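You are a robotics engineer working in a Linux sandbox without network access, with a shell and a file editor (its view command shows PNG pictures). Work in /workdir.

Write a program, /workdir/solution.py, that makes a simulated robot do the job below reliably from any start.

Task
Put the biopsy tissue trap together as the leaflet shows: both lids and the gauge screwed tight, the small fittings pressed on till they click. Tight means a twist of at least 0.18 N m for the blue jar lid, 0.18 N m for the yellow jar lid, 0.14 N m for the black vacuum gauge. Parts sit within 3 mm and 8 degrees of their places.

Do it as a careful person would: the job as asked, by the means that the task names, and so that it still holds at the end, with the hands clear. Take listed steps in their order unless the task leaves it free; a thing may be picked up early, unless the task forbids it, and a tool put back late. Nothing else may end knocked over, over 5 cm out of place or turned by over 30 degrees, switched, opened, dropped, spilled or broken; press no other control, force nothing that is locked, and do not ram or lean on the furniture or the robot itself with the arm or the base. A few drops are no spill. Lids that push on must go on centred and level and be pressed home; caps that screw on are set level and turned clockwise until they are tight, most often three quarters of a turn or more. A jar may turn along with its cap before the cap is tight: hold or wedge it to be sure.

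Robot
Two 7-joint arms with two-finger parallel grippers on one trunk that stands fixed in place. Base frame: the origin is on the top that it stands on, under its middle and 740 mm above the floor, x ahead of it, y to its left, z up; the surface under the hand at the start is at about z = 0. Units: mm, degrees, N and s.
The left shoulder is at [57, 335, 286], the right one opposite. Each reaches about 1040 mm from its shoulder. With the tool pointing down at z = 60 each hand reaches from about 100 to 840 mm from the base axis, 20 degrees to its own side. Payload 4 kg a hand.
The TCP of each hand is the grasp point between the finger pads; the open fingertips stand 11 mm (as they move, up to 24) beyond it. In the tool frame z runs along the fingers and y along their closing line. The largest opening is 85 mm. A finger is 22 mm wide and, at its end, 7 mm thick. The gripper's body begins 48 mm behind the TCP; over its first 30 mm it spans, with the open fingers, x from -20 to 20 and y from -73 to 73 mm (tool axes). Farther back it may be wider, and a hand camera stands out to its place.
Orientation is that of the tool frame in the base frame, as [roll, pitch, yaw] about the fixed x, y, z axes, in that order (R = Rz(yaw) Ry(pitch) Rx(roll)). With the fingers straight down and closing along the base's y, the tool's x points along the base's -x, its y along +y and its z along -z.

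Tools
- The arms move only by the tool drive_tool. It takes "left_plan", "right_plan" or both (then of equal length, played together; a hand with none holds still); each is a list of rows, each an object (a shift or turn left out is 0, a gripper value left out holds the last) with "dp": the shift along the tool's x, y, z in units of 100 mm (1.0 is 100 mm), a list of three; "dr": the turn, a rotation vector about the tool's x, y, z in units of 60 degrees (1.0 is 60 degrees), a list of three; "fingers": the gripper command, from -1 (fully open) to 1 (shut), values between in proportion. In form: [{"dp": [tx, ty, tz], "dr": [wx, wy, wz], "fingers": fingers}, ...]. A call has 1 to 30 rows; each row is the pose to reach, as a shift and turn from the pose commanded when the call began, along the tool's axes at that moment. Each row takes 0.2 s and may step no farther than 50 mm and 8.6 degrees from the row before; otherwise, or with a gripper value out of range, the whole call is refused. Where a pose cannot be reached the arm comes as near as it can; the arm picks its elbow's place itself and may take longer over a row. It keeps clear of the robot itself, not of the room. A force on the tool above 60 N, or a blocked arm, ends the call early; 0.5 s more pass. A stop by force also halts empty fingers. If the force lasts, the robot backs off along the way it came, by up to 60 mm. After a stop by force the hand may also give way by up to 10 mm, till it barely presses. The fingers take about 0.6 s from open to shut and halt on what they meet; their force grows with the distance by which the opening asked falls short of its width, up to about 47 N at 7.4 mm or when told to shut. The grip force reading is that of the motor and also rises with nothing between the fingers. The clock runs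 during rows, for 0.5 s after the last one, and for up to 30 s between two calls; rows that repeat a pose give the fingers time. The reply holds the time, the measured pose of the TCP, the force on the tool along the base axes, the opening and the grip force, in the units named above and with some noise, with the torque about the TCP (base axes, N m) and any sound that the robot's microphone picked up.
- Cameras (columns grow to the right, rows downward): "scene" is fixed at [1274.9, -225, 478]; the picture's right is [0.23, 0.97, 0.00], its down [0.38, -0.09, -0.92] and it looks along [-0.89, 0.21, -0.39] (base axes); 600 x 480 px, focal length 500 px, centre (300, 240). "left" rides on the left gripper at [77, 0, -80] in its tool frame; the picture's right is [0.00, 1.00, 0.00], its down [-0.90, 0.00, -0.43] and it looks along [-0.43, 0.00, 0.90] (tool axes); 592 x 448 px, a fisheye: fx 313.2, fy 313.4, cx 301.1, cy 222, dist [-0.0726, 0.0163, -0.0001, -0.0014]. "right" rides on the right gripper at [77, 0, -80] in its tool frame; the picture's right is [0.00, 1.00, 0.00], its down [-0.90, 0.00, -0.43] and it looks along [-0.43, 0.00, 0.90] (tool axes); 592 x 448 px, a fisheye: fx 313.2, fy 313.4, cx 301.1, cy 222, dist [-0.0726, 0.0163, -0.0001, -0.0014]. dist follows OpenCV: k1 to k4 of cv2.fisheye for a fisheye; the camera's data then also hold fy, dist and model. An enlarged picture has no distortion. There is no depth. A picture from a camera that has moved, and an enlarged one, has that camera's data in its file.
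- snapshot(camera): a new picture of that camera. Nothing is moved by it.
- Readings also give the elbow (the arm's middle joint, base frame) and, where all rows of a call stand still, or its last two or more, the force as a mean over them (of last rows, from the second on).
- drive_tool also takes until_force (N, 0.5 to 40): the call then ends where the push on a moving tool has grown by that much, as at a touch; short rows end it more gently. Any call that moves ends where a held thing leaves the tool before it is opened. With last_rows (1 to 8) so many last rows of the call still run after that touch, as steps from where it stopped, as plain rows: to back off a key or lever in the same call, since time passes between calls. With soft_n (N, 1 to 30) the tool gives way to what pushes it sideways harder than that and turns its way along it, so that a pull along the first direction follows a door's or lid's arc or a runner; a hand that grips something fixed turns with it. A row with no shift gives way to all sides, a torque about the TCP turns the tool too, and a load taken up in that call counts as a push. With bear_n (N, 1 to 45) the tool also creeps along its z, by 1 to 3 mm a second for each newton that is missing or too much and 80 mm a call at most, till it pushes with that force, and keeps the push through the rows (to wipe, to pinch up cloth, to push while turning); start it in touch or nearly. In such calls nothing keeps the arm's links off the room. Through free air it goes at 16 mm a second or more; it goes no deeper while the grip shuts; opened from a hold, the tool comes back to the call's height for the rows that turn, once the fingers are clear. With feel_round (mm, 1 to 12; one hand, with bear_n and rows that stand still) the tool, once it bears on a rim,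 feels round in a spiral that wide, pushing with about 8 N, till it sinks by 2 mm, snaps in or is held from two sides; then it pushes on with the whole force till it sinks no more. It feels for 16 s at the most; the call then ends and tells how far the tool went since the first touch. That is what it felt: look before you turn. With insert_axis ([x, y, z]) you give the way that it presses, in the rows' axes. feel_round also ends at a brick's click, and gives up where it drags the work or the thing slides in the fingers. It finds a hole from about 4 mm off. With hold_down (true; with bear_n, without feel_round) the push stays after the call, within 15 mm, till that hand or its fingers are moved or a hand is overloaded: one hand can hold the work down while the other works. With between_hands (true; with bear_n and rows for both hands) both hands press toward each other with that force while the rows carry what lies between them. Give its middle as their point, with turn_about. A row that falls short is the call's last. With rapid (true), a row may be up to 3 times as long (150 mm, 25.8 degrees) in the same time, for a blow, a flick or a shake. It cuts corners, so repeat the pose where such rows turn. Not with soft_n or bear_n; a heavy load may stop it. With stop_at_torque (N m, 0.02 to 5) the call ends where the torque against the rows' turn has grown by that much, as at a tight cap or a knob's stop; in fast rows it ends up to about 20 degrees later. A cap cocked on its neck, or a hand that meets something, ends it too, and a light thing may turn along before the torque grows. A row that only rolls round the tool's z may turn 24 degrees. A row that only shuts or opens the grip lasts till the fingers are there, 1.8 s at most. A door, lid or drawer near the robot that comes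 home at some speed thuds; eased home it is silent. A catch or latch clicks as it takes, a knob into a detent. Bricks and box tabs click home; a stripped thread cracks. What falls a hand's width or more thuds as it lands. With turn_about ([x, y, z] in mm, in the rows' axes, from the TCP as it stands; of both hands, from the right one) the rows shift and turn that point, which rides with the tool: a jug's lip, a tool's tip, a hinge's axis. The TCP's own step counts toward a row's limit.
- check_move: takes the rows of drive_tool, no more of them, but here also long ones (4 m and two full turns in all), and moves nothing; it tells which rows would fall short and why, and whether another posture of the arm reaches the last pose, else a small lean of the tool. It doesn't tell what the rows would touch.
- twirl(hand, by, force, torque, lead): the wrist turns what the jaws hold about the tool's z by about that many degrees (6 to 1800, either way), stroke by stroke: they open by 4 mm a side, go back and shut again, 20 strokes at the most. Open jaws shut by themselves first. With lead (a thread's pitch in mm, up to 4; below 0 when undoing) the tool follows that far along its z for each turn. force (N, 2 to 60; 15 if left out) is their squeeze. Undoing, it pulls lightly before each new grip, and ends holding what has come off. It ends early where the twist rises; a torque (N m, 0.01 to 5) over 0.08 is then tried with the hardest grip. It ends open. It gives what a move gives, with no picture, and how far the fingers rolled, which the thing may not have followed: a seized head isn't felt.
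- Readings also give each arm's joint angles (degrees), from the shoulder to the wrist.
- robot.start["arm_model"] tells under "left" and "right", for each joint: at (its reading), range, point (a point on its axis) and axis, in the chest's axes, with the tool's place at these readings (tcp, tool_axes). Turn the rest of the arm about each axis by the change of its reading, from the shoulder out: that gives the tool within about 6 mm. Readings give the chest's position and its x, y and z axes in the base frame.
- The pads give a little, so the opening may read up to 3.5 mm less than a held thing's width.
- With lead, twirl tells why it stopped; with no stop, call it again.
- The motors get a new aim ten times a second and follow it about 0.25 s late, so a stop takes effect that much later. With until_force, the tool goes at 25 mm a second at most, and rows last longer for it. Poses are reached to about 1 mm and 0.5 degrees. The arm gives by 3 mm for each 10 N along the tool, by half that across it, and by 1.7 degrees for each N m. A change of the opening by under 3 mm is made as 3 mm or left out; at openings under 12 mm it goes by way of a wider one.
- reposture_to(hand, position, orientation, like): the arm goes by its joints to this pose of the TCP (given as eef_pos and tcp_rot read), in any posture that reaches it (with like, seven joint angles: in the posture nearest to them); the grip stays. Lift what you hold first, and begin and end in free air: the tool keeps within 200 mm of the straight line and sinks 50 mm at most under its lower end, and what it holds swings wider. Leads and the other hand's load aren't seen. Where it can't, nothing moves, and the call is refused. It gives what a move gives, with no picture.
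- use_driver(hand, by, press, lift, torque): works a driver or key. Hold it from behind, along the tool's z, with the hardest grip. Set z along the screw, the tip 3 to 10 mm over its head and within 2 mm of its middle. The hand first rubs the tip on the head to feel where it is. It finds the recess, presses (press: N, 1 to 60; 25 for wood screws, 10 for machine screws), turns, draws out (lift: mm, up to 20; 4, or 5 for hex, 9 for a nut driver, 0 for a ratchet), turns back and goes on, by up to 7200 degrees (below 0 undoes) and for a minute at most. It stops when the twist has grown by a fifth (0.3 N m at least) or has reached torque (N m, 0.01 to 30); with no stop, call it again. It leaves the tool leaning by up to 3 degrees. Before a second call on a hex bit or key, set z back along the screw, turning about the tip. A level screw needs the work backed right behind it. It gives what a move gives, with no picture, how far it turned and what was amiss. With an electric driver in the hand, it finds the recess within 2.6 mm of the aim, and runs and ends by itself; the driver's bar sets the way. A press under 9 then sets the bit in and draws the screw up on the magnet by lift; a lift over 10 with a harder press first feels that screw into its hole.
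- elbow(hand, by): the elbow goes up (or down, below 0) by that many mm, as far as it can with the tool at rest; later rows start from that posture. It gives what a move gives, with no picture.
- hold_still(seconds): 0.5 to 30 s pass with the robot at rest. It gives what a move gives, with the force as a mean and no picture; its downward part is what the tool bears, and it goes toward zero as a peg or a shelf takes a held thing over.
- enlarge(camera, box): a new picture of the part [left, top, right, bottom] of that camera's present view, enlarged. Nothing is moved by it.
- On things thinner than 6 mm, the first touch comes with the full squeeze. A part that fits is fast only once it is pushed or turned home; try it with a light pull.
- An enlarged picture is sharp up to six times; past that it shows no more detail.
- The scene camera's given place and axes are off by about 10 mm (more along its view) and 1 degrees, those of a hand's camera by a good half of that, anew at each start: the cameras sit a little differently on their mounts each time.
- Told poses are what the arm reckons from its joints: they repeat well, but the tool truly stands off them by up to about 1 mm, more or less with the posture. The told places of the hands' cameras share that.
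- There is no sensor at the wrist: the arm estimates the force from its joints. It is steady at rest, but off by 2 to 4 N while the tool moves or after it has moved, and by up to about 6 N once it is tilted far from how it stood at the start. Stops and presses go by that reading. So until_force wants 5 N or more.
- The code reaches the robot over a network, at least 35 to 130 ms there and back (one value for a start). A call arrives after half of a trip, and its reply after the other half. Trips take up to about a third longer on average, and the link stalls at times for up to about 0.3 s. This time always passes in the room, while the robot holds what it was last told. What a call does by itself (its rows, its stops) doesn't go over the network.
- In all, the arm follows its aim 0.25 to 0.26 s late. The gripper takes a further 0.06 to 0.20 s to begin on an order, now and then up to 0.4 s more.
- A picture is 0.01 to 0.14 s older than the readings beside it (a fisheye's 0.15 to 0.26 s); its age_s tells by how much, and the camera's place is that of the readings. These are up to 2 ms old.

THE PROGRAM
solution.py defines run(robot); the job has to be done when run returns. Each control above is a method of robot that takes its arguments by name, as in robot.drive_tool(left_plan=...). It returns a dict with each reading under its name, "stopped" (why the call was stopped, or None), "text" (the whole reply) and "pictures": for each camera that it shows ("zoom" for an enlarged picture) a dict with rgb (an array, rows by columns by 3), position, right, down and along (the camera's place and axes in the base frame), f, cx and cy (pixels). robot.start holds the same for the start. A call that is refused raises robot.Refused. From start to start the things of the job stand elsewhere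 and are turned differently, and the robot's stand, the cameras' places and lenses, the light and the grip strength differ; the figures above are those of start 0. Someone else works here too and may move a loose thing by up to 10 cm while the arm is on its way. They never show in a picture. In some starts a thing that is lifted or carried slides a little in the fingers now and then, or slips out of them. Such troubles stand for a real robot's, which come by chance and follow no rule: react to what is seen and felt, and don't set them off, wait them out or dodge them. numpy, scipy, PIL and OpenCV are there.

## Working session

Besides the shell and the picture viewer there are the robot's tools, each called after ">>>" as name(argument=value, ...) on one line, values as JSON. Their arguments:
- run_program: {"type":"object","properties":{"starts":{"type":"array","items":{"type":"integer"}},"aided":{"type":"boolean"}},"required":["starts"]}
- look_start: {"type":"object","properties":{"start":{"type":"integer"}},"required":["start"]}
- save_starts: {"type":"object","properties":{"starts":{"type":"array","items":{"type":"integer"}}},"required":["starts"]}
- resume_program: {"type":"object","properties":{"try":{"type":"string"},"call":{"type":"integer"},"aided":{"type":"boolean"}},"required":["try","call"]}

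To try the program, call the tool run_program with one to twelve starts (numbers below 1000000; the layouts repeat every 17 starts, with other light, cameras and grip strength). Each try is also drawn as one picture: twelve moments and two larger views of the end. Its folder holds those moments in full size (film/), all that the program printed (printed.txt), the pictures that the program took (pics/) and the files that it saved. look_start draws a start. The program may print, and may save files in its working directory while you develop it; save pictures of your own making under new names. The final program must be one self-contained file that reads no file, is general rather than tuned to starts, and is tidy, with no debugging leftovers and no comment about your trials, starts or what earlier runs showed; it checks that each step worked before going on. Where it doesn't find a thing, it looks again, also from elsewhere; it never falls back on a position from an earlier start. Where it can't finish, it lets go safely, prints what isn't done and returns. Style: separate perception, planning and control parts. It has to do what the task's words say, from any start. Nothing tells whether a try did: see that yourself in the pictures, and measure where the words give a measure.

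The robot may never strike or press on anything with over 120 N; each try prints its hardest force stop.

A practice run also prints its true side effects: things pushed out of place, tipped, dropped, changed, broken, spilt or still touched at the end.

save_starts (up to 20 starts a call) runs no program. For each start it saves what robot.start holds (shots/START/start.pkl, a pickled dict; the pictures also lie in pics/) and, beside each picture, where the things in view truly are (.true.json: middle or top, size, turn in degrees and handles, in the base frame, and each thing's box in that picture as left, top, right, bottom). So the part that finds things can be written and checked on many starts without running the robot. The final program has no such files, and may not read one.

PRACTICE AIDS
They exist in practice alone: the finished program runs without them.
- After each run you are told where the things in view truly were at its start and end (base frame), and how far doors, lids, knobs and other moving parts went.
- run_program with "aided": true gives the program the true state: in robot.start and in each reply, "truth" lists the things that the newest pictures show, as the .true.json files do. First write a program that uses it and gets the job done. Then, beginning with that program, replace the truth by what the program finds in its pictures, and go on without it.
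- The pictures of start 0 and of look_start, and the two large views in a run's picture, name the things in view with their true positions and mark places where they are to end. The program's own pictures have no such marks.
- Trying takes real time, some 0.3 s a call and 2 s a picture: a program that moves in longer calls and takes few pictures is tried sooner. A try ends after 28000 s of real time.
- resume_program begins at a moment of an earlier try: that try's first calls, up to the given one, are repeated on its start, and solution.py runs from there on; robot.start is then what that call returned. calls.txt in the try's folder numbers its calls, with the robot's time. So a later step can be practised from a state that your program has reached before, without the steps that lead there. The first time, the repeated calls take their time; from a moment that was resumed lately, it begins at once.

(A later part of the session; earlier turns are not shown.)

```bash
cd /workdir && sed -n 1,330p src/c_perception.py
```

```text
# ======================================================================================
# Perception
# ======================================================================================

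# Scores of a match that needs no rival, of a good one, and of one that is worth believing.
CERTAIN, SURE, LIKELY = 0.7, 0.5, 0.25
TABLE_RGB = np.array([136.0, 170.0, 158.0])
# Ranges of hue and of saturation, once the table's colour is balanced to TABLE_RGB.
HUES = {"red": (-18, 11, 0.35, 1), "orange": (11, 33, 0.4, 1), "brass": (31, 70, 0.4, 1),
        "yellow": (38, 66, 0.35, 1), "green": (90, 162, 0.42, 1), "tray": (168, 200, 0.36, 1),
        "blue": (204, 245, 0.28, 1), "purple": (248, 305, 0.28, 1), "table": (95, 190, 0.1, 0.36)}


def sample(image, pixels):
    """The image's values at an array of (column, row) pairs; zero outside the image."""
    flat = pixels.reshape(-1, 2).astype(np.float32)
    padded = np.pad(flat, ((0, 256 - len(flat) % 256), (0, 0))).reshape(-1, 256, 2)
    values = cv2.remap(image, padded, None, cv2.INTER_LINEAR).reshape(-1, *image.shape[2:])
    return values[:len(flat)].reshape(pixels.shape[:-1] + image.shape[2:])


class Camera:
    """What has been learnt about a hand's camera: the error of its mount and its colour gain."""

    def __init__(self):
        self.mount, self.gain = Pose(), np.ones(3)

    def balance(self, pictures):
        """Sets the gain from the commonest pale green in the pictures, which is the table."""
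        rgb = np.vstack([cv2.blur(p.rgb, (5, 5))[::6, ::6].reshape(-1, 3) for p in pictures]) + 1.0
        red, blue = np.log(rgb[:, [0, 2]] / rgb[:, [1]]).T
        pale_green = (np.abs(red + blue + 0.32) < 0.2) & (red > -0.6)
        if pale_green.mean() > 0.02:
            self.gain = TABLE_RGB / np.median(rgb[pale_green], axis=0)


class Image:
    """The pixels of a picture and the maps made from them; only the latest maps are kept."""

    def __init__(self, rgb, camera):
        self.rgb, self.camera = rgb, camera

    @lru_cache(64)
    def colour(self, name):
        """A mask, 0 or 255, of the pixels with that colour; for "", of those among curved edges."""
        if not name:
            field = self._edge_field(0) * (norm(self._edge_field(0)) > 0.3)[..., None]
            mixed = (cv2.GaussianBlur(norm(field), (0, 0), 9)
                     - norm(cv2.GaussianBlur(field, (0, 0), 9)))
            return np.uint8(255 * np.clip(mixed / 0.2, 0, 1))
        if name == "other":
            return ~(self.colour("table") | self.colour("tray"))
        rgb = cv2.GaussianBlur(self.rgb.astype(np.float32), (0, 0), 0.8)
        rgb *= (self.camera.gain / 255).astype(np.float32)
        hue, saturation, value = cv2.split(cv2.cvtColor(rgb, cv2.COLOR_RGB2HSV))
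        greenish = 1 - (rgb[..., 0] + rgb[..., 2]) / (2 * rgb[..., 1] + 1e-3) > 0.07
        if name == "grey":
            mask = ~greenish & (saturation < 0.27) & (value > 0.2)
        elif name == "black":
            mask = value < 0.25
        else:
            low, high, palest, deepest = HUES[name]
            mask = ((hue - low) % 360 < high - low) & (value > 0.08)
            mask &= (saturation >= palest) & (saturation <= deepest)
            mask &= greenish | (name != "table")
        return np.uint8(255) * mask

    @lru_cache(12)
    def _soft(self, level):
        """The smoothed picture, halved in size `level` times."""
        if level:
            return cv2.pyrDown(self._soft(level - 1))
        return cv2.GaussianBlur(np.sqrt(self.rgb.astype(np.float32) / 255), (0, 0), 0.9)

    @lru_cache(22)
    def _edge_field(self, level):
        """Per pixel, the doubled angle of the edge as a vector no longer than one."""
        gx, gy = (cv2.Sobel(self._soft(level), cv2.CV_32F, *order, scale=1 / 8)
                  for order in ((1, 0), (0, 1)))
        xx, xy, yy = (sum(cv2.split(a * b)) for a, b in ((gx, gx), (gx, gy), (gy, gy)))
        return np.dstack([xx - yy, 2 * xy]) / (xx + yy + np.float32(0.011 ** 2))[..., None]

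    def edge_agreement(self, pixels, normals, tolerance):
        """From -1 to 1: whether edges with these normals pass within `tolerance` pixels."""
        level = int(np.clip(np.round(np.log2(tolerance / 1.3)), 0, 4))
        doubled = np.c_[normals[:, 0] ** 2 - normals[:, 1] ** 2, 2 * normals.prod(1)]
        return (sample(self._edge_field(level), pixels / 2 ** level) * doubled).sum(-1)

    def nearest_edges(self, pixels, normals, reach):
        """How far along each normal the likeliest edge lies, and how clear it is (0 to 1)."""
        level = int(np.clip(np.floor(np.log2(reach / 4.0)), 0, 3))
        reach = max(reach / 2 ** level, 2.0)
        ways = np.arange(-np.ceil(reach) - 1, np.ceil(reach) + 1.01, 0.5)
        line = sample(self._soft(level),
                      pixels[:, None] / 2 ** level + normals[:, None] * ways[:, None])
        slope, ways = norm(line[:, 2:] - line[:, :-2]), ways[2:-2]
        before, here, after = slope[:, :-2], slope[:, 1:-1], slope[:, 2:]
        merit = ((here > before) & (here >= after)) * here / (here + 0.02)
        merit *= np.exp(-0.5 * (ways / (0.8 * reach)) ** 2)
        best = np.arange(len(merit)), merit.argmax(1)
        before, here, after = before[best], here[best], after[best]
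        curve = np.minimum(before - 2 * here + after, -1e-6)
        way = ways[best[1]] + np.clip(0.25 * (before - after) / curve, -0.25, 0.25)
        return way * 2 ** level, (merit[best] > 0) * here ** 2 / (here ** 2 + 0.012 ** 2)


class Picture:
    """A picture with its camera's geometry. `screens` are (solid, pose) pairs in its way."""

    def __init__(self, data, camera, screens=()):
        left, _, right = np.linalg.svd(np.transpose([data["right"], data["down"], data["along"]]))
        self.told = Pose(left @ right, data["position"])
        self.rgb, self.camera = np.asarray(data["rgb"]), camera
        self.image = Image(self.rgb, camera)
        self.screens = list(screens) + [(block, Pose()) for block in TRUNK_SCREENS]
        self.focal = np.array([data["f"], data.get("fy", data["f"])], float)
        self.centre = np.array([data["cx"], data["cy"]]) - 0.5
        self.bend = np.r_[1.0, data["dist"]][::-1] if data.get("model") == "fisheye" else None

    @property
    def pose(self):
        return self.told @ self.camera.mount

    def behind(self, screens):
        """The same picture with more things in the way."""
        picture = copy(self)
        picture.screens = self.screens + list(screens)
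        return picture

    def pixels(self, local):
        """The pixels at which points of the camera's frame appear."""
        if self.bend is None:
            return self.centre + self.focal * local[..., :2] / np.maximum(local[..., 2:], 1.0)
        off_axis = np.hypot(local[..., 0], local[..., 1])[..., None] + 1e-9
        angle = np.arctan2(off_axis, local[..., 2:])
        bent = angle * np.polyval(self.bend, angle ** 2)
        return self.centre + self.focal * bent * local[..., :2] / off_axis

    def project(self, points):
        return self.pixels(self.pose.inverse @ points)

    def scale(self, point):
        """Pixels per mm at a point."""
        return self.focal[0] / norm(point - self.pose.p)

    def sees(self, points):
        local = self.pose.inverse @ points
        pixels = self.pixels(local)
        seen = ((pixels > 2) & (pixels < np.array(self.rgb.shape[1::-1]) - 3)).all(-1)
        seen &= local[:, 2] > 0.6 * norm(local)
        for solid, pose in self.screens:
            if seen.any():
                seen[seen] = ~solid.blocks(pose.inverse @ points[seen], pose.inverse @ self.pose.p)
        return seen


def sharp(pictures):
    """The enlarged ones among some pictures."""
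    return [picture for picture in pictures if picture.bend is None]


def seen_outline(shape, pose, picture, step):
    """The visible edge points of a shape, their normals in the picture, and the share in view."""
    points, tangents = shape.outline(pose.inverse @ picture.pose.p, step)
    seen = picture.sees(pose @ points)
    points, tangents = points[seen], tangents[seen]
    run = picture.project(pose @ (points + 0.1 * tangents)) - picture.project(pose @ points)
    return points, unit(run[:, ::-1] * [-1, 1]), seen.mean() if len(seen) else 0.0


def in_view(shape, pose, pictures):
    """The pictures that show a fair part of the shape, the best first."""
    probes = pose @ shape.points[::max(1, len(shape.points) // 24)]
    shares = [picture.sees(probes).mean() for picture in pictures]
    ranks = sorted(range(len(pictures)), key=lambda k: -shares[k] * pictures[k].scale(probes[0]))
    return [pictures[k] for k in ranks if shares[k] > 0.2]


def match(shape, pose, pictures, tolerance, shifts=np.zeros((1, 3))):
    """For each shift of the pose: how well edges and colours agree with the shape, up to 1."""
    total, weight = np.zeros(len(shifts)), 1e-6
    for picture in pictures:
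        points, normals, share = seen_outline(shape, pose, picture, 1.4 * shape.grain)
        if len(points) < 8:
            continue
        pixels = picture.project((pose @ points) + shifts[:, None])
        leeway = tolerance * picture.scale(pose.p)
        score = picture.image.edge_agreement(pixels, normals, leeway).mean(1)
        spots, colours = shape.coloured_spots(pose.inverse @ picture.pose.p)
        seen = picture.sees(pose @ spots)
        if seen.sum() >= 5:
            pixels, colours = picture.project((pose @ spots[seen]) + shifts[:, None]), colours[seen]
            right = sum(sample(picture.image.colour(name), pixels[:, colours == name]).sum(1)
                        for name in set(colours)) / (255.0 * len(colours))
            score *= right
        total, weight = total + share * score, weight + share
    odds = 0.75 if pose.tilt > 135 else 1.0
    return odds * total / max(weight, 0.3)


def refine(shape, pose, pictures, slack, reaches=(2.5, 1.8, 1.2, 0.8, 0.5), axes=np.eye(3)):
    """The pose at which the shape's edges fall on those of the pictures.

    `slack` tells how far it may be from the given one: three shifts and three turns, along and
    about the given axes. Edges are sought within each of `reaches` in turn.
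    """
    pivot = Pose(axes, pose @ shape.middle)
    within, x, stiffness = pivot.inverse @ pose, np.zeros(6), 1.0 / np.square(slack)
    for reach in reaches:
        slopes, gaps, weights = [], [], []
        probes = [pivot.nudged(x + 0.01 * probe) @ within for probe in np.eye(6)]
        for picture in pictures:
            points, normals, share = seen_outline(shape, pose, picture, 0.5 * shape.grain)
            if len(points) < 8:
                continue
            scale, pixels = picture.scale(pivot.p), picture.project(pose @ points)
            gap, clarity = picture.image.nearest_edges(pixels, normals, reach * scale)
            moved = np.array([picture.project(probe @ points) for probe in probes]) - pixels
            slopes.append((moved * normals).sum(-1).T / (0.01 * scale))
            gaps.append(gap / scale)
            weights.append(clarity * 60 * share / len(points) / (0.15 ** 2 + (0.6 / scale) ** 2))
        if not gaps:
            break
        slopes, gaps, weights = map(np.concatenate, (slopes, gaps, weights))
        change = np.zeros(6)
        for _ in range(8):
            trust = weights / (1 + ((slopes @ change - gaps) / max(0.15, reach / 2.5)) ** 2) ** 2
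            change = np.linalg.solve((slopes.T * trust) @ slopes + np.diag(stiffness),
                                     (slopes.T * trust) @ gaps - stiffness * x)
        x = x + change
        pose = pivot.nudged(x) @ within
    return pose


def sweep(shape, poses, pictures, reach, step, keep=3):
    """Tries each pose shifted level by up to `reach`; gives the best few as (score, pose)."""
    ways = np.arange(-(reach // step), reach // step + 1) * step
    shifts, found = lattice(ways, ways, [0]), []
    for pose in poses:
        scores = match(shape, pose, pictures, 0.6 * step, shifts)
        found.append((scores.max(), pose.shifted(shifts[scores.argmax()])))
    return sorted(found, key=lambda entry: -entry[0])[:keep]


def spun(pose, place, angles):
    """The pose turned about the vertical by each angle, then moved from the origin to the place."""
    return [Pose(turn(z=angle), place) @ pose for angle in angles]


class Plan:
    """A grid of cells over the space in front of the robot, as seen from above."""

    CELL = 4.0
    cells = lattice(np.arange(-160, 1000, CELL), np.arange(-700, 700, CELL))
    size = (290, 350)

    @classmethod
    def at(cls, grid, places):
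        """The values of a map at some places."""
        index = np.round((places[..., :2] - cls.cells[0]) / cls.CELL).astype(int)
        return grid[tuple(np.moveaxis(np.clip(index, 0, np.array(cls.size) - 1), -1, 0))]

    @classmethod
    def share(cls, pictures, colours, height, within=None):
        """Per cell, the share of the pictures that show one of the colours at that height.

        With a mask `within`, only its cells count, and only as seen against its other cells.
        """
        within = np.ones(cls.size, bool) if within is None else within
        points = np.c_[cls.cells[within.ravel()], np.full(within.sum(), height)]
        votes, views = np.zeros(len(points)), np.zeros(len(points))
        for picture in pictures:
            eye = picture.pose.p
            seen = cls.at(within, eye + (points - eye) * eye[2] / (eye[2] - height))
            seen[seen] = picture.sees(points[seen])
            pixels = picture.project(points[seen])
            for name in colours:
                votes[seen] += sample(picture.image.colour(name), pixels) / 255.0
            views += seen
        shares = np.zeros(cls.size, np.float32)
        shares[within] = votes / np.maximum(views, 1)
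        return shares

    @classmethod
    def peaks(cls, heat, blur, apart, count):
        """The hottest places of a map, at least `apart` from each other."""
        heat, places = cv2.GaussianBlur(heat, (0, 0), blur / cls.CELL), []
        heat = (heat * (heat >= 0.9 * cv2.dilate(heat, np.ones((5, 5))))).ravel()
        least = max(0.25 * heat.max(), 0.03)
        while len(places) < count and heat.max() > least:
            places.append(cls.cells[heat.argmax()])
            heat[np.abs(cls.cells - places[-1]).max(1) < apart] = 0
        return places

    @classmethod
    def depth(cls, mask):
        """How far each cell lies within a mask."""
        return cls.CELL * cv2.distanceTransform(mask.astype(np.uint8), cv2.DIST_L2, 3).astype(float)

    @classmethod
    def grown(cls, mask, margin):
        return cls.depth(~mask) <= margin

    @classmethod
    def patches(cls, mask):
        """The connected patches of a mask as arrays of cell places, the largest first."""
        count, labels = cv2.connectedComponents(mask.astype(np.uint8))
        return sorted((cls.cells[labels.ravel() == k] for k in range(1, count)), key=len)[::-1]

    @classmethod
    def under(cls, points, margin=0.0):
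        """The cells within a margin of the convex outline of some points."""
        inside = np.arange(len(cls.cells))
        for *normal, offset in ConvexHull(np.asarray(points)[:, :2]).equations:
            inside = inside[cls.cells[inside] @ normal + offset < margin]
        return np.bincount(inside, minlength=len(cls.cells)).reshape(cls.size) > 0


def level_slack(shift, twist, height=0.05):
    """The slack of a thing that stands on a level top."""
    return [shift, shift, height, 0.02, 0.02, twist]


def best_of(shape, guesses, pictures, slack, reaches, tolerance):
    """Refines each (score, pose) guess and gives the best as (score, pose)."""
    results = [(0.0, None)]
    for _, guess in guesses:
        views = in_view(shape, guess, pictures)[:5]
```

```bash
cd /workdir && sed -n 330,640p src/c_perception.py
```

```text
        views = in_view(shape, guess, pictures)[:5]
        pose = refine(shape, guess, views, slack, reaches)
        results.append((match(shape, pose, views, tolerance)[0], pose))
    return max(results, key=lambda result: result[0])


def track(shape, pose, pictures, reach, twist, step=3.0):
    """Finds a large, level thing within a shift of `reach` and a turn of `twist` from a pose."""
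    pictures, middle = in_view(shape, pose, pictures)[:5], pose @ shape.middle
    stride = np.degrees(1.5 * step / shape.radius)
    poses = [pose.turned(turn(z=angle), middle) for angle in spread(-twist, twist, stride)]
    return best_of(shape, sweep(shape, poses, pictures, reach, step, 2), pictures,
                   level_slack(5, 3), step * np.array([1.6, 1.2, 0.8, 0.5, 0.3]), step / 3)


def sighting(picture, stand):
    """The stand as one picture shows it through a camera that may sit askew; (score, pose)."""
    rough = sweep(STAND, [stand], [picture], 24, 3.0)[0][1]
    pose = refine(STAND, rough, [picture], [5, 5, 12, 1.5, 1.5, 2], (6, 4, 3, 2, 1.2, 0.8, 0.5))
    return match(STAND, pose, [picture], 1.0)[0], pose


def find_stand(pictures):
    """Finds the empty stand by its blue and its yellow ring; gives (score, pose)."""
    def rings(colour, radius):
        ways = np.arange(-10, 11) * Plan.CELL
        hoop = np.exp(-((np.hypot(ways, ways[:, None]) - radius) / 5) ** 2)
        heat = cv2.filter2D(Plan.share(pictures, [colour], 18), -1, hoop / hoop.sum())
        return Plan.peaks(heat, 2, 40, 4)

    results, yellows = [(0.0, None)], rings("yellow", 22.5)
    for blue in rings("blue", 27.5):
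        for yellow in yellows:
            if abs(norm(yellow - blue) - (YELLOW_X - BLUE_X)) < 14:
                between = Pose(turn(z=bearing(yellow - blue)), (*(blue + yellow) / 2, 0))
                guess = between @ Pose(p=(0, -RING_Y, 0))
                results.append(track(EMPTY_STAND, guess, pictures, 9, 8))
    stand = max(results, key=lambda result: result[0])[1]
    views = in_view(STAND, stand, pictures) if stand else []
    return max([sighting(picture, stand)[0] for picture in views], default=0.0), stand


def calibrate(camera, pictures, stand, stand_slack):
    """Corrects the camera's mount so that its pictures agree on the stand; gives the stand."""
    marks, sightings = lattice([-80, 80], [-50, 50], [0, 25]), []
    for picture in in_view(STAND, stand, pictures):
        score, pose = sighting(picture, stand)
        seen = marks[picture.sees(pose @ marks)]
        if score > SURE and len(seen) >= 4:
            sightings.append((picture, seen, picture.project(pose @ seen)))
    if not sightings:
        return stand
    slack = np.r_[6, 6, 6, 0.7, 0.7, 0.7, level_slack(stand_slack, stand_slack / 2)]

    def misfit(x):
        gaps = [picture.pixels(picture.told.nudged(x[:6]).inverse @ stand.nudged(x[6:]) @ seen)
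                - pixels for picture, seen, pixels in sightings]
        return np.concatenate([*[gap.ravel() for gap in gaps], x / slack])

    x = least_squares(misfit, np.zeros(12), loss="soft_l1").x
    camera.mount = Pose().nudged(x[:6])
    return stand.nudged(x[6:])


def find_table(pictures):
    """The corners of the table's top, as far as the pictures show it."""
    top = (Plan.share(pictures, ["table", "tray"], 0) > 0.4).astype(np.uint8)
    patches = Plan.patches(cv2.morphologyEx(top, cv2.MORPH_OPEN, np.ones((5, 5))))
    cells = np.vstack([patch for patch in patches if len(patch) > 2500] or [Plan.cells])
    return cells[ConvexHull(cells).vertices]


def find_bulk(pictures):
    """The cells that are off the table or covered by something larger than any part."""
    covered = (Plan.share(pictures, ["table", "tray"], 0) < 0.3).astype(np.uint8)
    bulk = cv2.morphologyEx(covered, cv2.MORPH_OPEN, cv2.getStructuringElement(
        cv2.MORPH_ELLIPSE, (21, 21)))
    for _ in range(12):
        bulk = cv2.dilate(bulk, cv2.getStructuringElement(cv2.MORPH_CROSS, (3, 3))) & covered
    return bulk > 0


def find_trays(pictures, table):
    teal = (Plan.share(pictures, ["tray"], TRAY_FLOOR, table) > 0.45).astype(np.uint8)
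    trays = []
    for patch in Plan.patches(cv2.morphologyEx(teal, cv2.MORPH_OPEN, np.ones((4, 4)))):
        if len(patch) * Plan.CELL ** 2 > TRAY_HALF.prod() * 1.5:
            middle, (width, length), angle = cv2.minAreaRect(patch.astype(np.float32))
            guess = Pose(turn(z=angle + 90 * (width > length)), (*middle, 0))
            trays.append(track(TRAY, guess, pictures, 9, 3)[1])
    return trays


def find_leaflet(pictures, within):
    """Finds the leaflet, a large grey thing on the table; gives (score, pose)."""
    heat = (Plan.share(pictures, ["table", "tray"], 0, within) < 0.1) & within
    guesses = []
    for place in Plan.peaks(heat.astype(np.float32), 70, 150, 2):
        poses = spun(Pose(), (*place, 0), np.arange(0, 360, 5))
        guesses += sweep(LEAFLET, poses, in_view(LEAFLET, poses[0], pictures)[:5], 70, 14.0)
    results = [track(LEAFLET, guess, pictures, 16, 4, step=4.0)
               for _, guess in sorted(guesses, key=lambda entry: -entry[0])[:3]]
    return max(results + [(0.0, None)], key=lambda result: result[0])


def headings_of(part, rest):
    """The turns about the vertical that have to be tried for a part in that rest."""
    if part.round and abs(rest.axis[2]) > 0.99:
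        return [0.0]
    full = 180 if rest.tilt < 1 else 360
    return spread(0, full, np.degrees(8.0 / part.shape.radius))


def spill(part, pose, picture):
    """The share of a narrow band around a part that has the part's own colour."""
    outline = cv2.convexHull(np.int32(picture.project(pose @ part.shape.points)))
    band, scale = np.zeros(picture.rgb.shape[:2], np.uint8), picture.scale(pose.p)
    for margin, value in ((4.5, 1), (1.5, 0)):
        cv2.polylines(band, [outline], True, value, int(2 * margin * scale) + 1)
    cv2.fillConvexPoly(band, outline, 0)
    return (picture.image.colour(part.colour)[band > 0] > 0).sum() / max(band.sum(), 1)


def resting(part, guesses, pictures):
    """The best of some guesses at a loose part, refined; gives (score, pose).

    A pose that takes up only a piece of something with that colour is marked down.
    """
    slack = [4, 4, 0.12, 0.1, 0.1, 10] if part.round else [4, 4, 1.5, 2, 2, 5]
    results = [(0.0, None)]
    for guess in sorted(guesses, key=lambda entry: -entry[0])[:6]:
        score, pose = best_of(part.shape, [guess], pictures, slack, (3, 2.2, 1.5, 1, 0.7, 0.5), 1.0)
        views = in_view(part.shape, pose, pictures)[:3] if pose and part.colour else []
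        spilt = min([spill(part, pose, picture) for picture in views], default=0.0)
        results.append((score * max(1 - 2 * spilt, 0.5), pose))
    return max(results, key=lambda result: result[0])


def part_among(part, pictures, places_for, floor):
    """Tries the part in each of its rests at the places that places_for(rest) gives."""
    results = [(0.0, None)]
    for rests in (part.rests[:1], part.rests[1:]):
        guesses = []
        for rest in rests:
            for place in places_for(rest):
                poses = spun(rest, (*place[:2], floor(place)), headings_of(part, rest))
                views = in_view(part.shape, poses[0], pictures)[:3]
                guesses += sweep(part.shape, poses, views, max(12, 0.4 * part.shape.radius), 3.0, 2)
        results.append(resting(part, guesses, pictures))
        if results[-1][0] > CERTAIN:
            break
    return max(results, key=lambda result: result[0])


def find_part(part, pictures, within, floor):
    """Finds a loose part in some cells of the plan; floor(place) is the height that it lies at."""
    def places_for(rest):
        heat = Plan.share(pictures, [part.colour], (rest @ part.core)[2] + 2, within)
        return Plan.peaks(heat, min(0.35 * part.shape.radius, 12), 16, 20)

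    return part_among(part, pictures, places_for, floor)


def find_held(part, tool, held, picture):
    """Finds a part in the fingers, where it may have slid or swung; gives (score, pose)."""
    def fitted(guess, slack):
        pose = refine(part.shape, guess, [picture], slack, axes=tool.R)
        return match(part.shape, pose, [picture], 0.4)[0], pose

    shifts, guesses = lattice(np.arange(-9, 10, 1.5), [0], np.arange(-3, 13, 1.5)) @ tool.R.T, []
    pads = tool @ (0, 0, 12)
    for swing in range(-24, 25, 6):
        pose = (tool @ held).turned(turn(*swing * tool.R[:, 1]), pads)
        scores = match(part.shape, pose, [picture], 1.0, shifts)
        guesses.append((scores.max(), pose.shifted(shifts[scores.argmax()])))
    firm = fitted(tool @ held, [1.2, 0.4, 0.45, 0.3, 1.0, 0.01 if part.round else 0.5])
    slid = max((fitted(guess, [3, 0.4, 3, 0.5, 5, 0.01 if part.round else 0.5])
                for _, guess in sorted(guesses, key=lambda entry: -entry[0])[:3]),
               key=lambda result: result[0])
    rise = (slid[1] @ part.core - firm[1] @ part.core)[2]
    return slid if slid[0] > firm[0] + 0.08 and rise < 1.0 else firm


class Scene:
    """What is known about the things on the table."""

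    def __init__(self):
        self.table = np.ones(Plan.size, bool)
        self.heap = np.zeros(Plan.size, bool)  # cells under bulky things of unknown shape
        self.trays, self.stand, self.leaflet = [], None, None
        self.loose = {}    # name: pose in the base frame
        self.mounted = {}  # name: pose in the stand's frame

    def read_furniture(self, pictures):
        """Finds the table, the trays, the leaflet and other bulky things."""
        self.table, self.heap = Plan.under(find_table(pictures), -3), np.zeros(Plan.size, bool)
        self.trays = [tray for tray in find_trays(pictures, self.table) if tray]
        score, leaflet = find_leaflet(pictures, self.open_cells(["leaflet"]))
        self.leaflet = leaflet if score > LIKELY else self.leaflet
        pictures = self.screened(pictures)
        covered = Plan.share(pictures, ["other"], 0) > 0.7
        self.heap = find_bulk(pictures) & covered & ~Plan.grown(~self.open_cells(), 10)

    def read_part(self, part, pictures, near=None, least=LIKELY):
        """Looks for a loose part in the pictures, all over or near a place."""
        zones = [self.open_cells([part.name])]
        if near is not None:
            plate = self.open_cells([part.name, "stand"]) & ~zones[0]
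            plate &= ~Plan.under(self.stand @ BAR.corners, 10)
            around = (norm(Plan.cells - near[:2]) < 230).reshape(Plan.size)
            zones = [zone & around for zone in (zones[0], plate)]
        score, pose = max((find_part(part, pictures, zone, self.floor) for zone in zones),
                          key=lambda result: result[0])
        if score > least:
            self.loose[part.name] = pose

    def check_part(self, part, picture, anew):
        """Corrects a loose part's pose, trying all its rests if `anew`; False if it is gone."""
        pose, views = self.loose[part.name], [picture.behind(self.things([part.name, "trays"]))]
        if not anew and views[0].sees(pose @ part.shape.points[::9]).mean() < 0.3:
            return True
        results = [resting(part, sweep(part.shape, [pose], views, 8, 2.0), views)]
        if anew and (results[0][0] < CERTAIN or pose.tilt > 20):
            results.append(part_among(part, views, lambda _: [pose @ part.core], self.floor))
        score, pose = max(results, key=lambda result: result[0])
        if score > LIKELY:
            self.loose[part.name] = pose
        return score > LIKELY

    def check_around(self, place, picture):
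        """Looks anew for those loose parts around a place that the picture shows to be gone."""
        for name, pose in list(self.loose.items()):
            shape, view = PARTS[name].shape, picture.behind(self.things([name, "trays"]))
            if (norm(pose.p - place) < 200 and view.sees(pose @ shape.points[::9]).mean() > 0.9
                    and sweep(shape, [pose], [view], 6, 2.0)[0][0] < 0.6 * LIKELY):
                self.read_part(PARTS[name], [picture], pose.p, SURE)

    def check_stand(self, pictures, reach=6.0):
        """Corrects the stand's pose by up to about `reach`; False if it is not there."""
        views = [picture.behind(self.things(["stand", "trays"])) for picture in pictures]
        guess = reach > 10 and track(STAND, self.stand, views, reach, 30, 5.0)[1] or self.stand
        pose = refine(STAND, sweep(STAND, [guess], views, 6, 2.0)[0][1], views,
                      level_slack(3, 1.5, 1.0), (3, 2, 1.2, 0.8, 0.5))
        score = match(STAND, pose, views, 1.0)[0]
        if score > LIKELY:
            self.stand = pose
        return score > LIKELY

    def find_mounted(self, part, picture):
        """Finds a part that was put onto the trap, even if it perches; gives (score, pose)."""
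        pose = self.stand @ self.mounted[part.name]
        views = [picture.behind(self.things([part.name]))]
        reaches, twist = (3, 2, 1.2, 0.8, 0.5), 0.01 if part.round else 1.0
        seated = best_of(part.shape, [(0, pose)], views, [1.2, 1.2, 1.5, 1, 1, twist], reaches, 0.7)
        perches = [pose.raised(rise) for rise in np.linspace(0, part.entry - part.seat[2], 3)]
        perched = best_of(part.shape, sweep(part.shape, perches, views, 8, 2.0, 2), views,
                          [4, 4, 4, 8, 8, 5 * twist], reaches, 0.7)
        return perched if perched[0] > seated[0] + 0.15 else seated

    def seat_for(self, part, spin, picture):
        """The pose that a part is to take, lined up with its carriers as the picture shows them."""
        seat, tops = self.stand @ Pose(spin, part.seat), []
        for name in part.carriers:
            shape, view = PARTS[name].shape, picture.behind(self.things([name]))
            pose = refine(shape, self.stand @ self.mounted[name], [view],
                          [0.6, 0.6, 0.3, 0.3, 0.3, 0.01], (1.5, 1.0, 0.7, 0.5))
            tops.append(pose @ (0, 0, shape.height))
        if len(tops) == 2:
            twist = bearing(self.stand.R.T @ (tops[1] - tops[0]))
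            seat = seat.turned(turn(z=twist), seat.p)
        return seat.shifted((np.mean(tops or [seat.p], axis=0) - seat.p) * [1, 1, 0])

    def screens(self):
        return [(LEAFLET.solids[1], self.leaflet)] if self.leaflet else []

    def screened(self, pictures):
        return [picture.behind(self.screens()) for picture in pictures]

    def floor(self, place):
        """The height of what a thing at that place stands on."""
        tops = [(tray, TRAY_HALF, TRAY_FLOOR) for tray in self.trays]
        tops.append((self.stand, PLATE.high[:2], PLATE.high[2]))
        return max(height * (np.abs(pose.inverse @ [*place[:2], 0])[:2] < half).all()
                   for pose, half, height in tops)

    def open_cells(self, without=()):
        """The cells of the table that nothing known stands on."""
        taken = Plan.grown(self.heap, 5) | (norm(Plan.cells) < 50).reshape(Plan.size)
        for side in (-1, 1):
            taken |= (norm(Plan.cells - SHOULDER[:2] * [1, side]) < 52).reshape(Plan.size)
        for shape, pose in self.things(["trays", "trunk", *without]):
            taken |= Plan.under(pose @ shape.points, 3)
        return self.table & ~taken

    def things(self, without=()):
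        """All known things as (shape, pose), but for those named."""
        named = [("trunk", TRUNK, Pose()), ("stand", STAND, self.stand),
                 ("leaflet", LEAFLET, self.leaflet)]
        named += [("trays", TRAY, tray) for tray in self.trays]
        named += [(name, PARTS[name].shape, pose) for name, pose in self.loose.items()]
        named += [(name, PARTS[name].shape, self.stand @ pose)
                  for name, pose in self.mounted.items()]
        return [(shape, pose) for name, shape, pose in named if pose and name not in without]

    def points(self, without=()):
        """Points all over the known things; bulky things of unknown shape count as mounds."""
        cells = Plan.cells[self.heap.ravel()]
        tops = 15 + 2 * Plan.depth(self.heap | ~self.table)[self.heap]
        mound = [np.c_[cells, share * np.minimum(tops, 130)] for share in (0.3, 0.65, 1.0)]
        return np.vstack(mound + [pose @ shape.points for shape, pose in self.things(without)])
```

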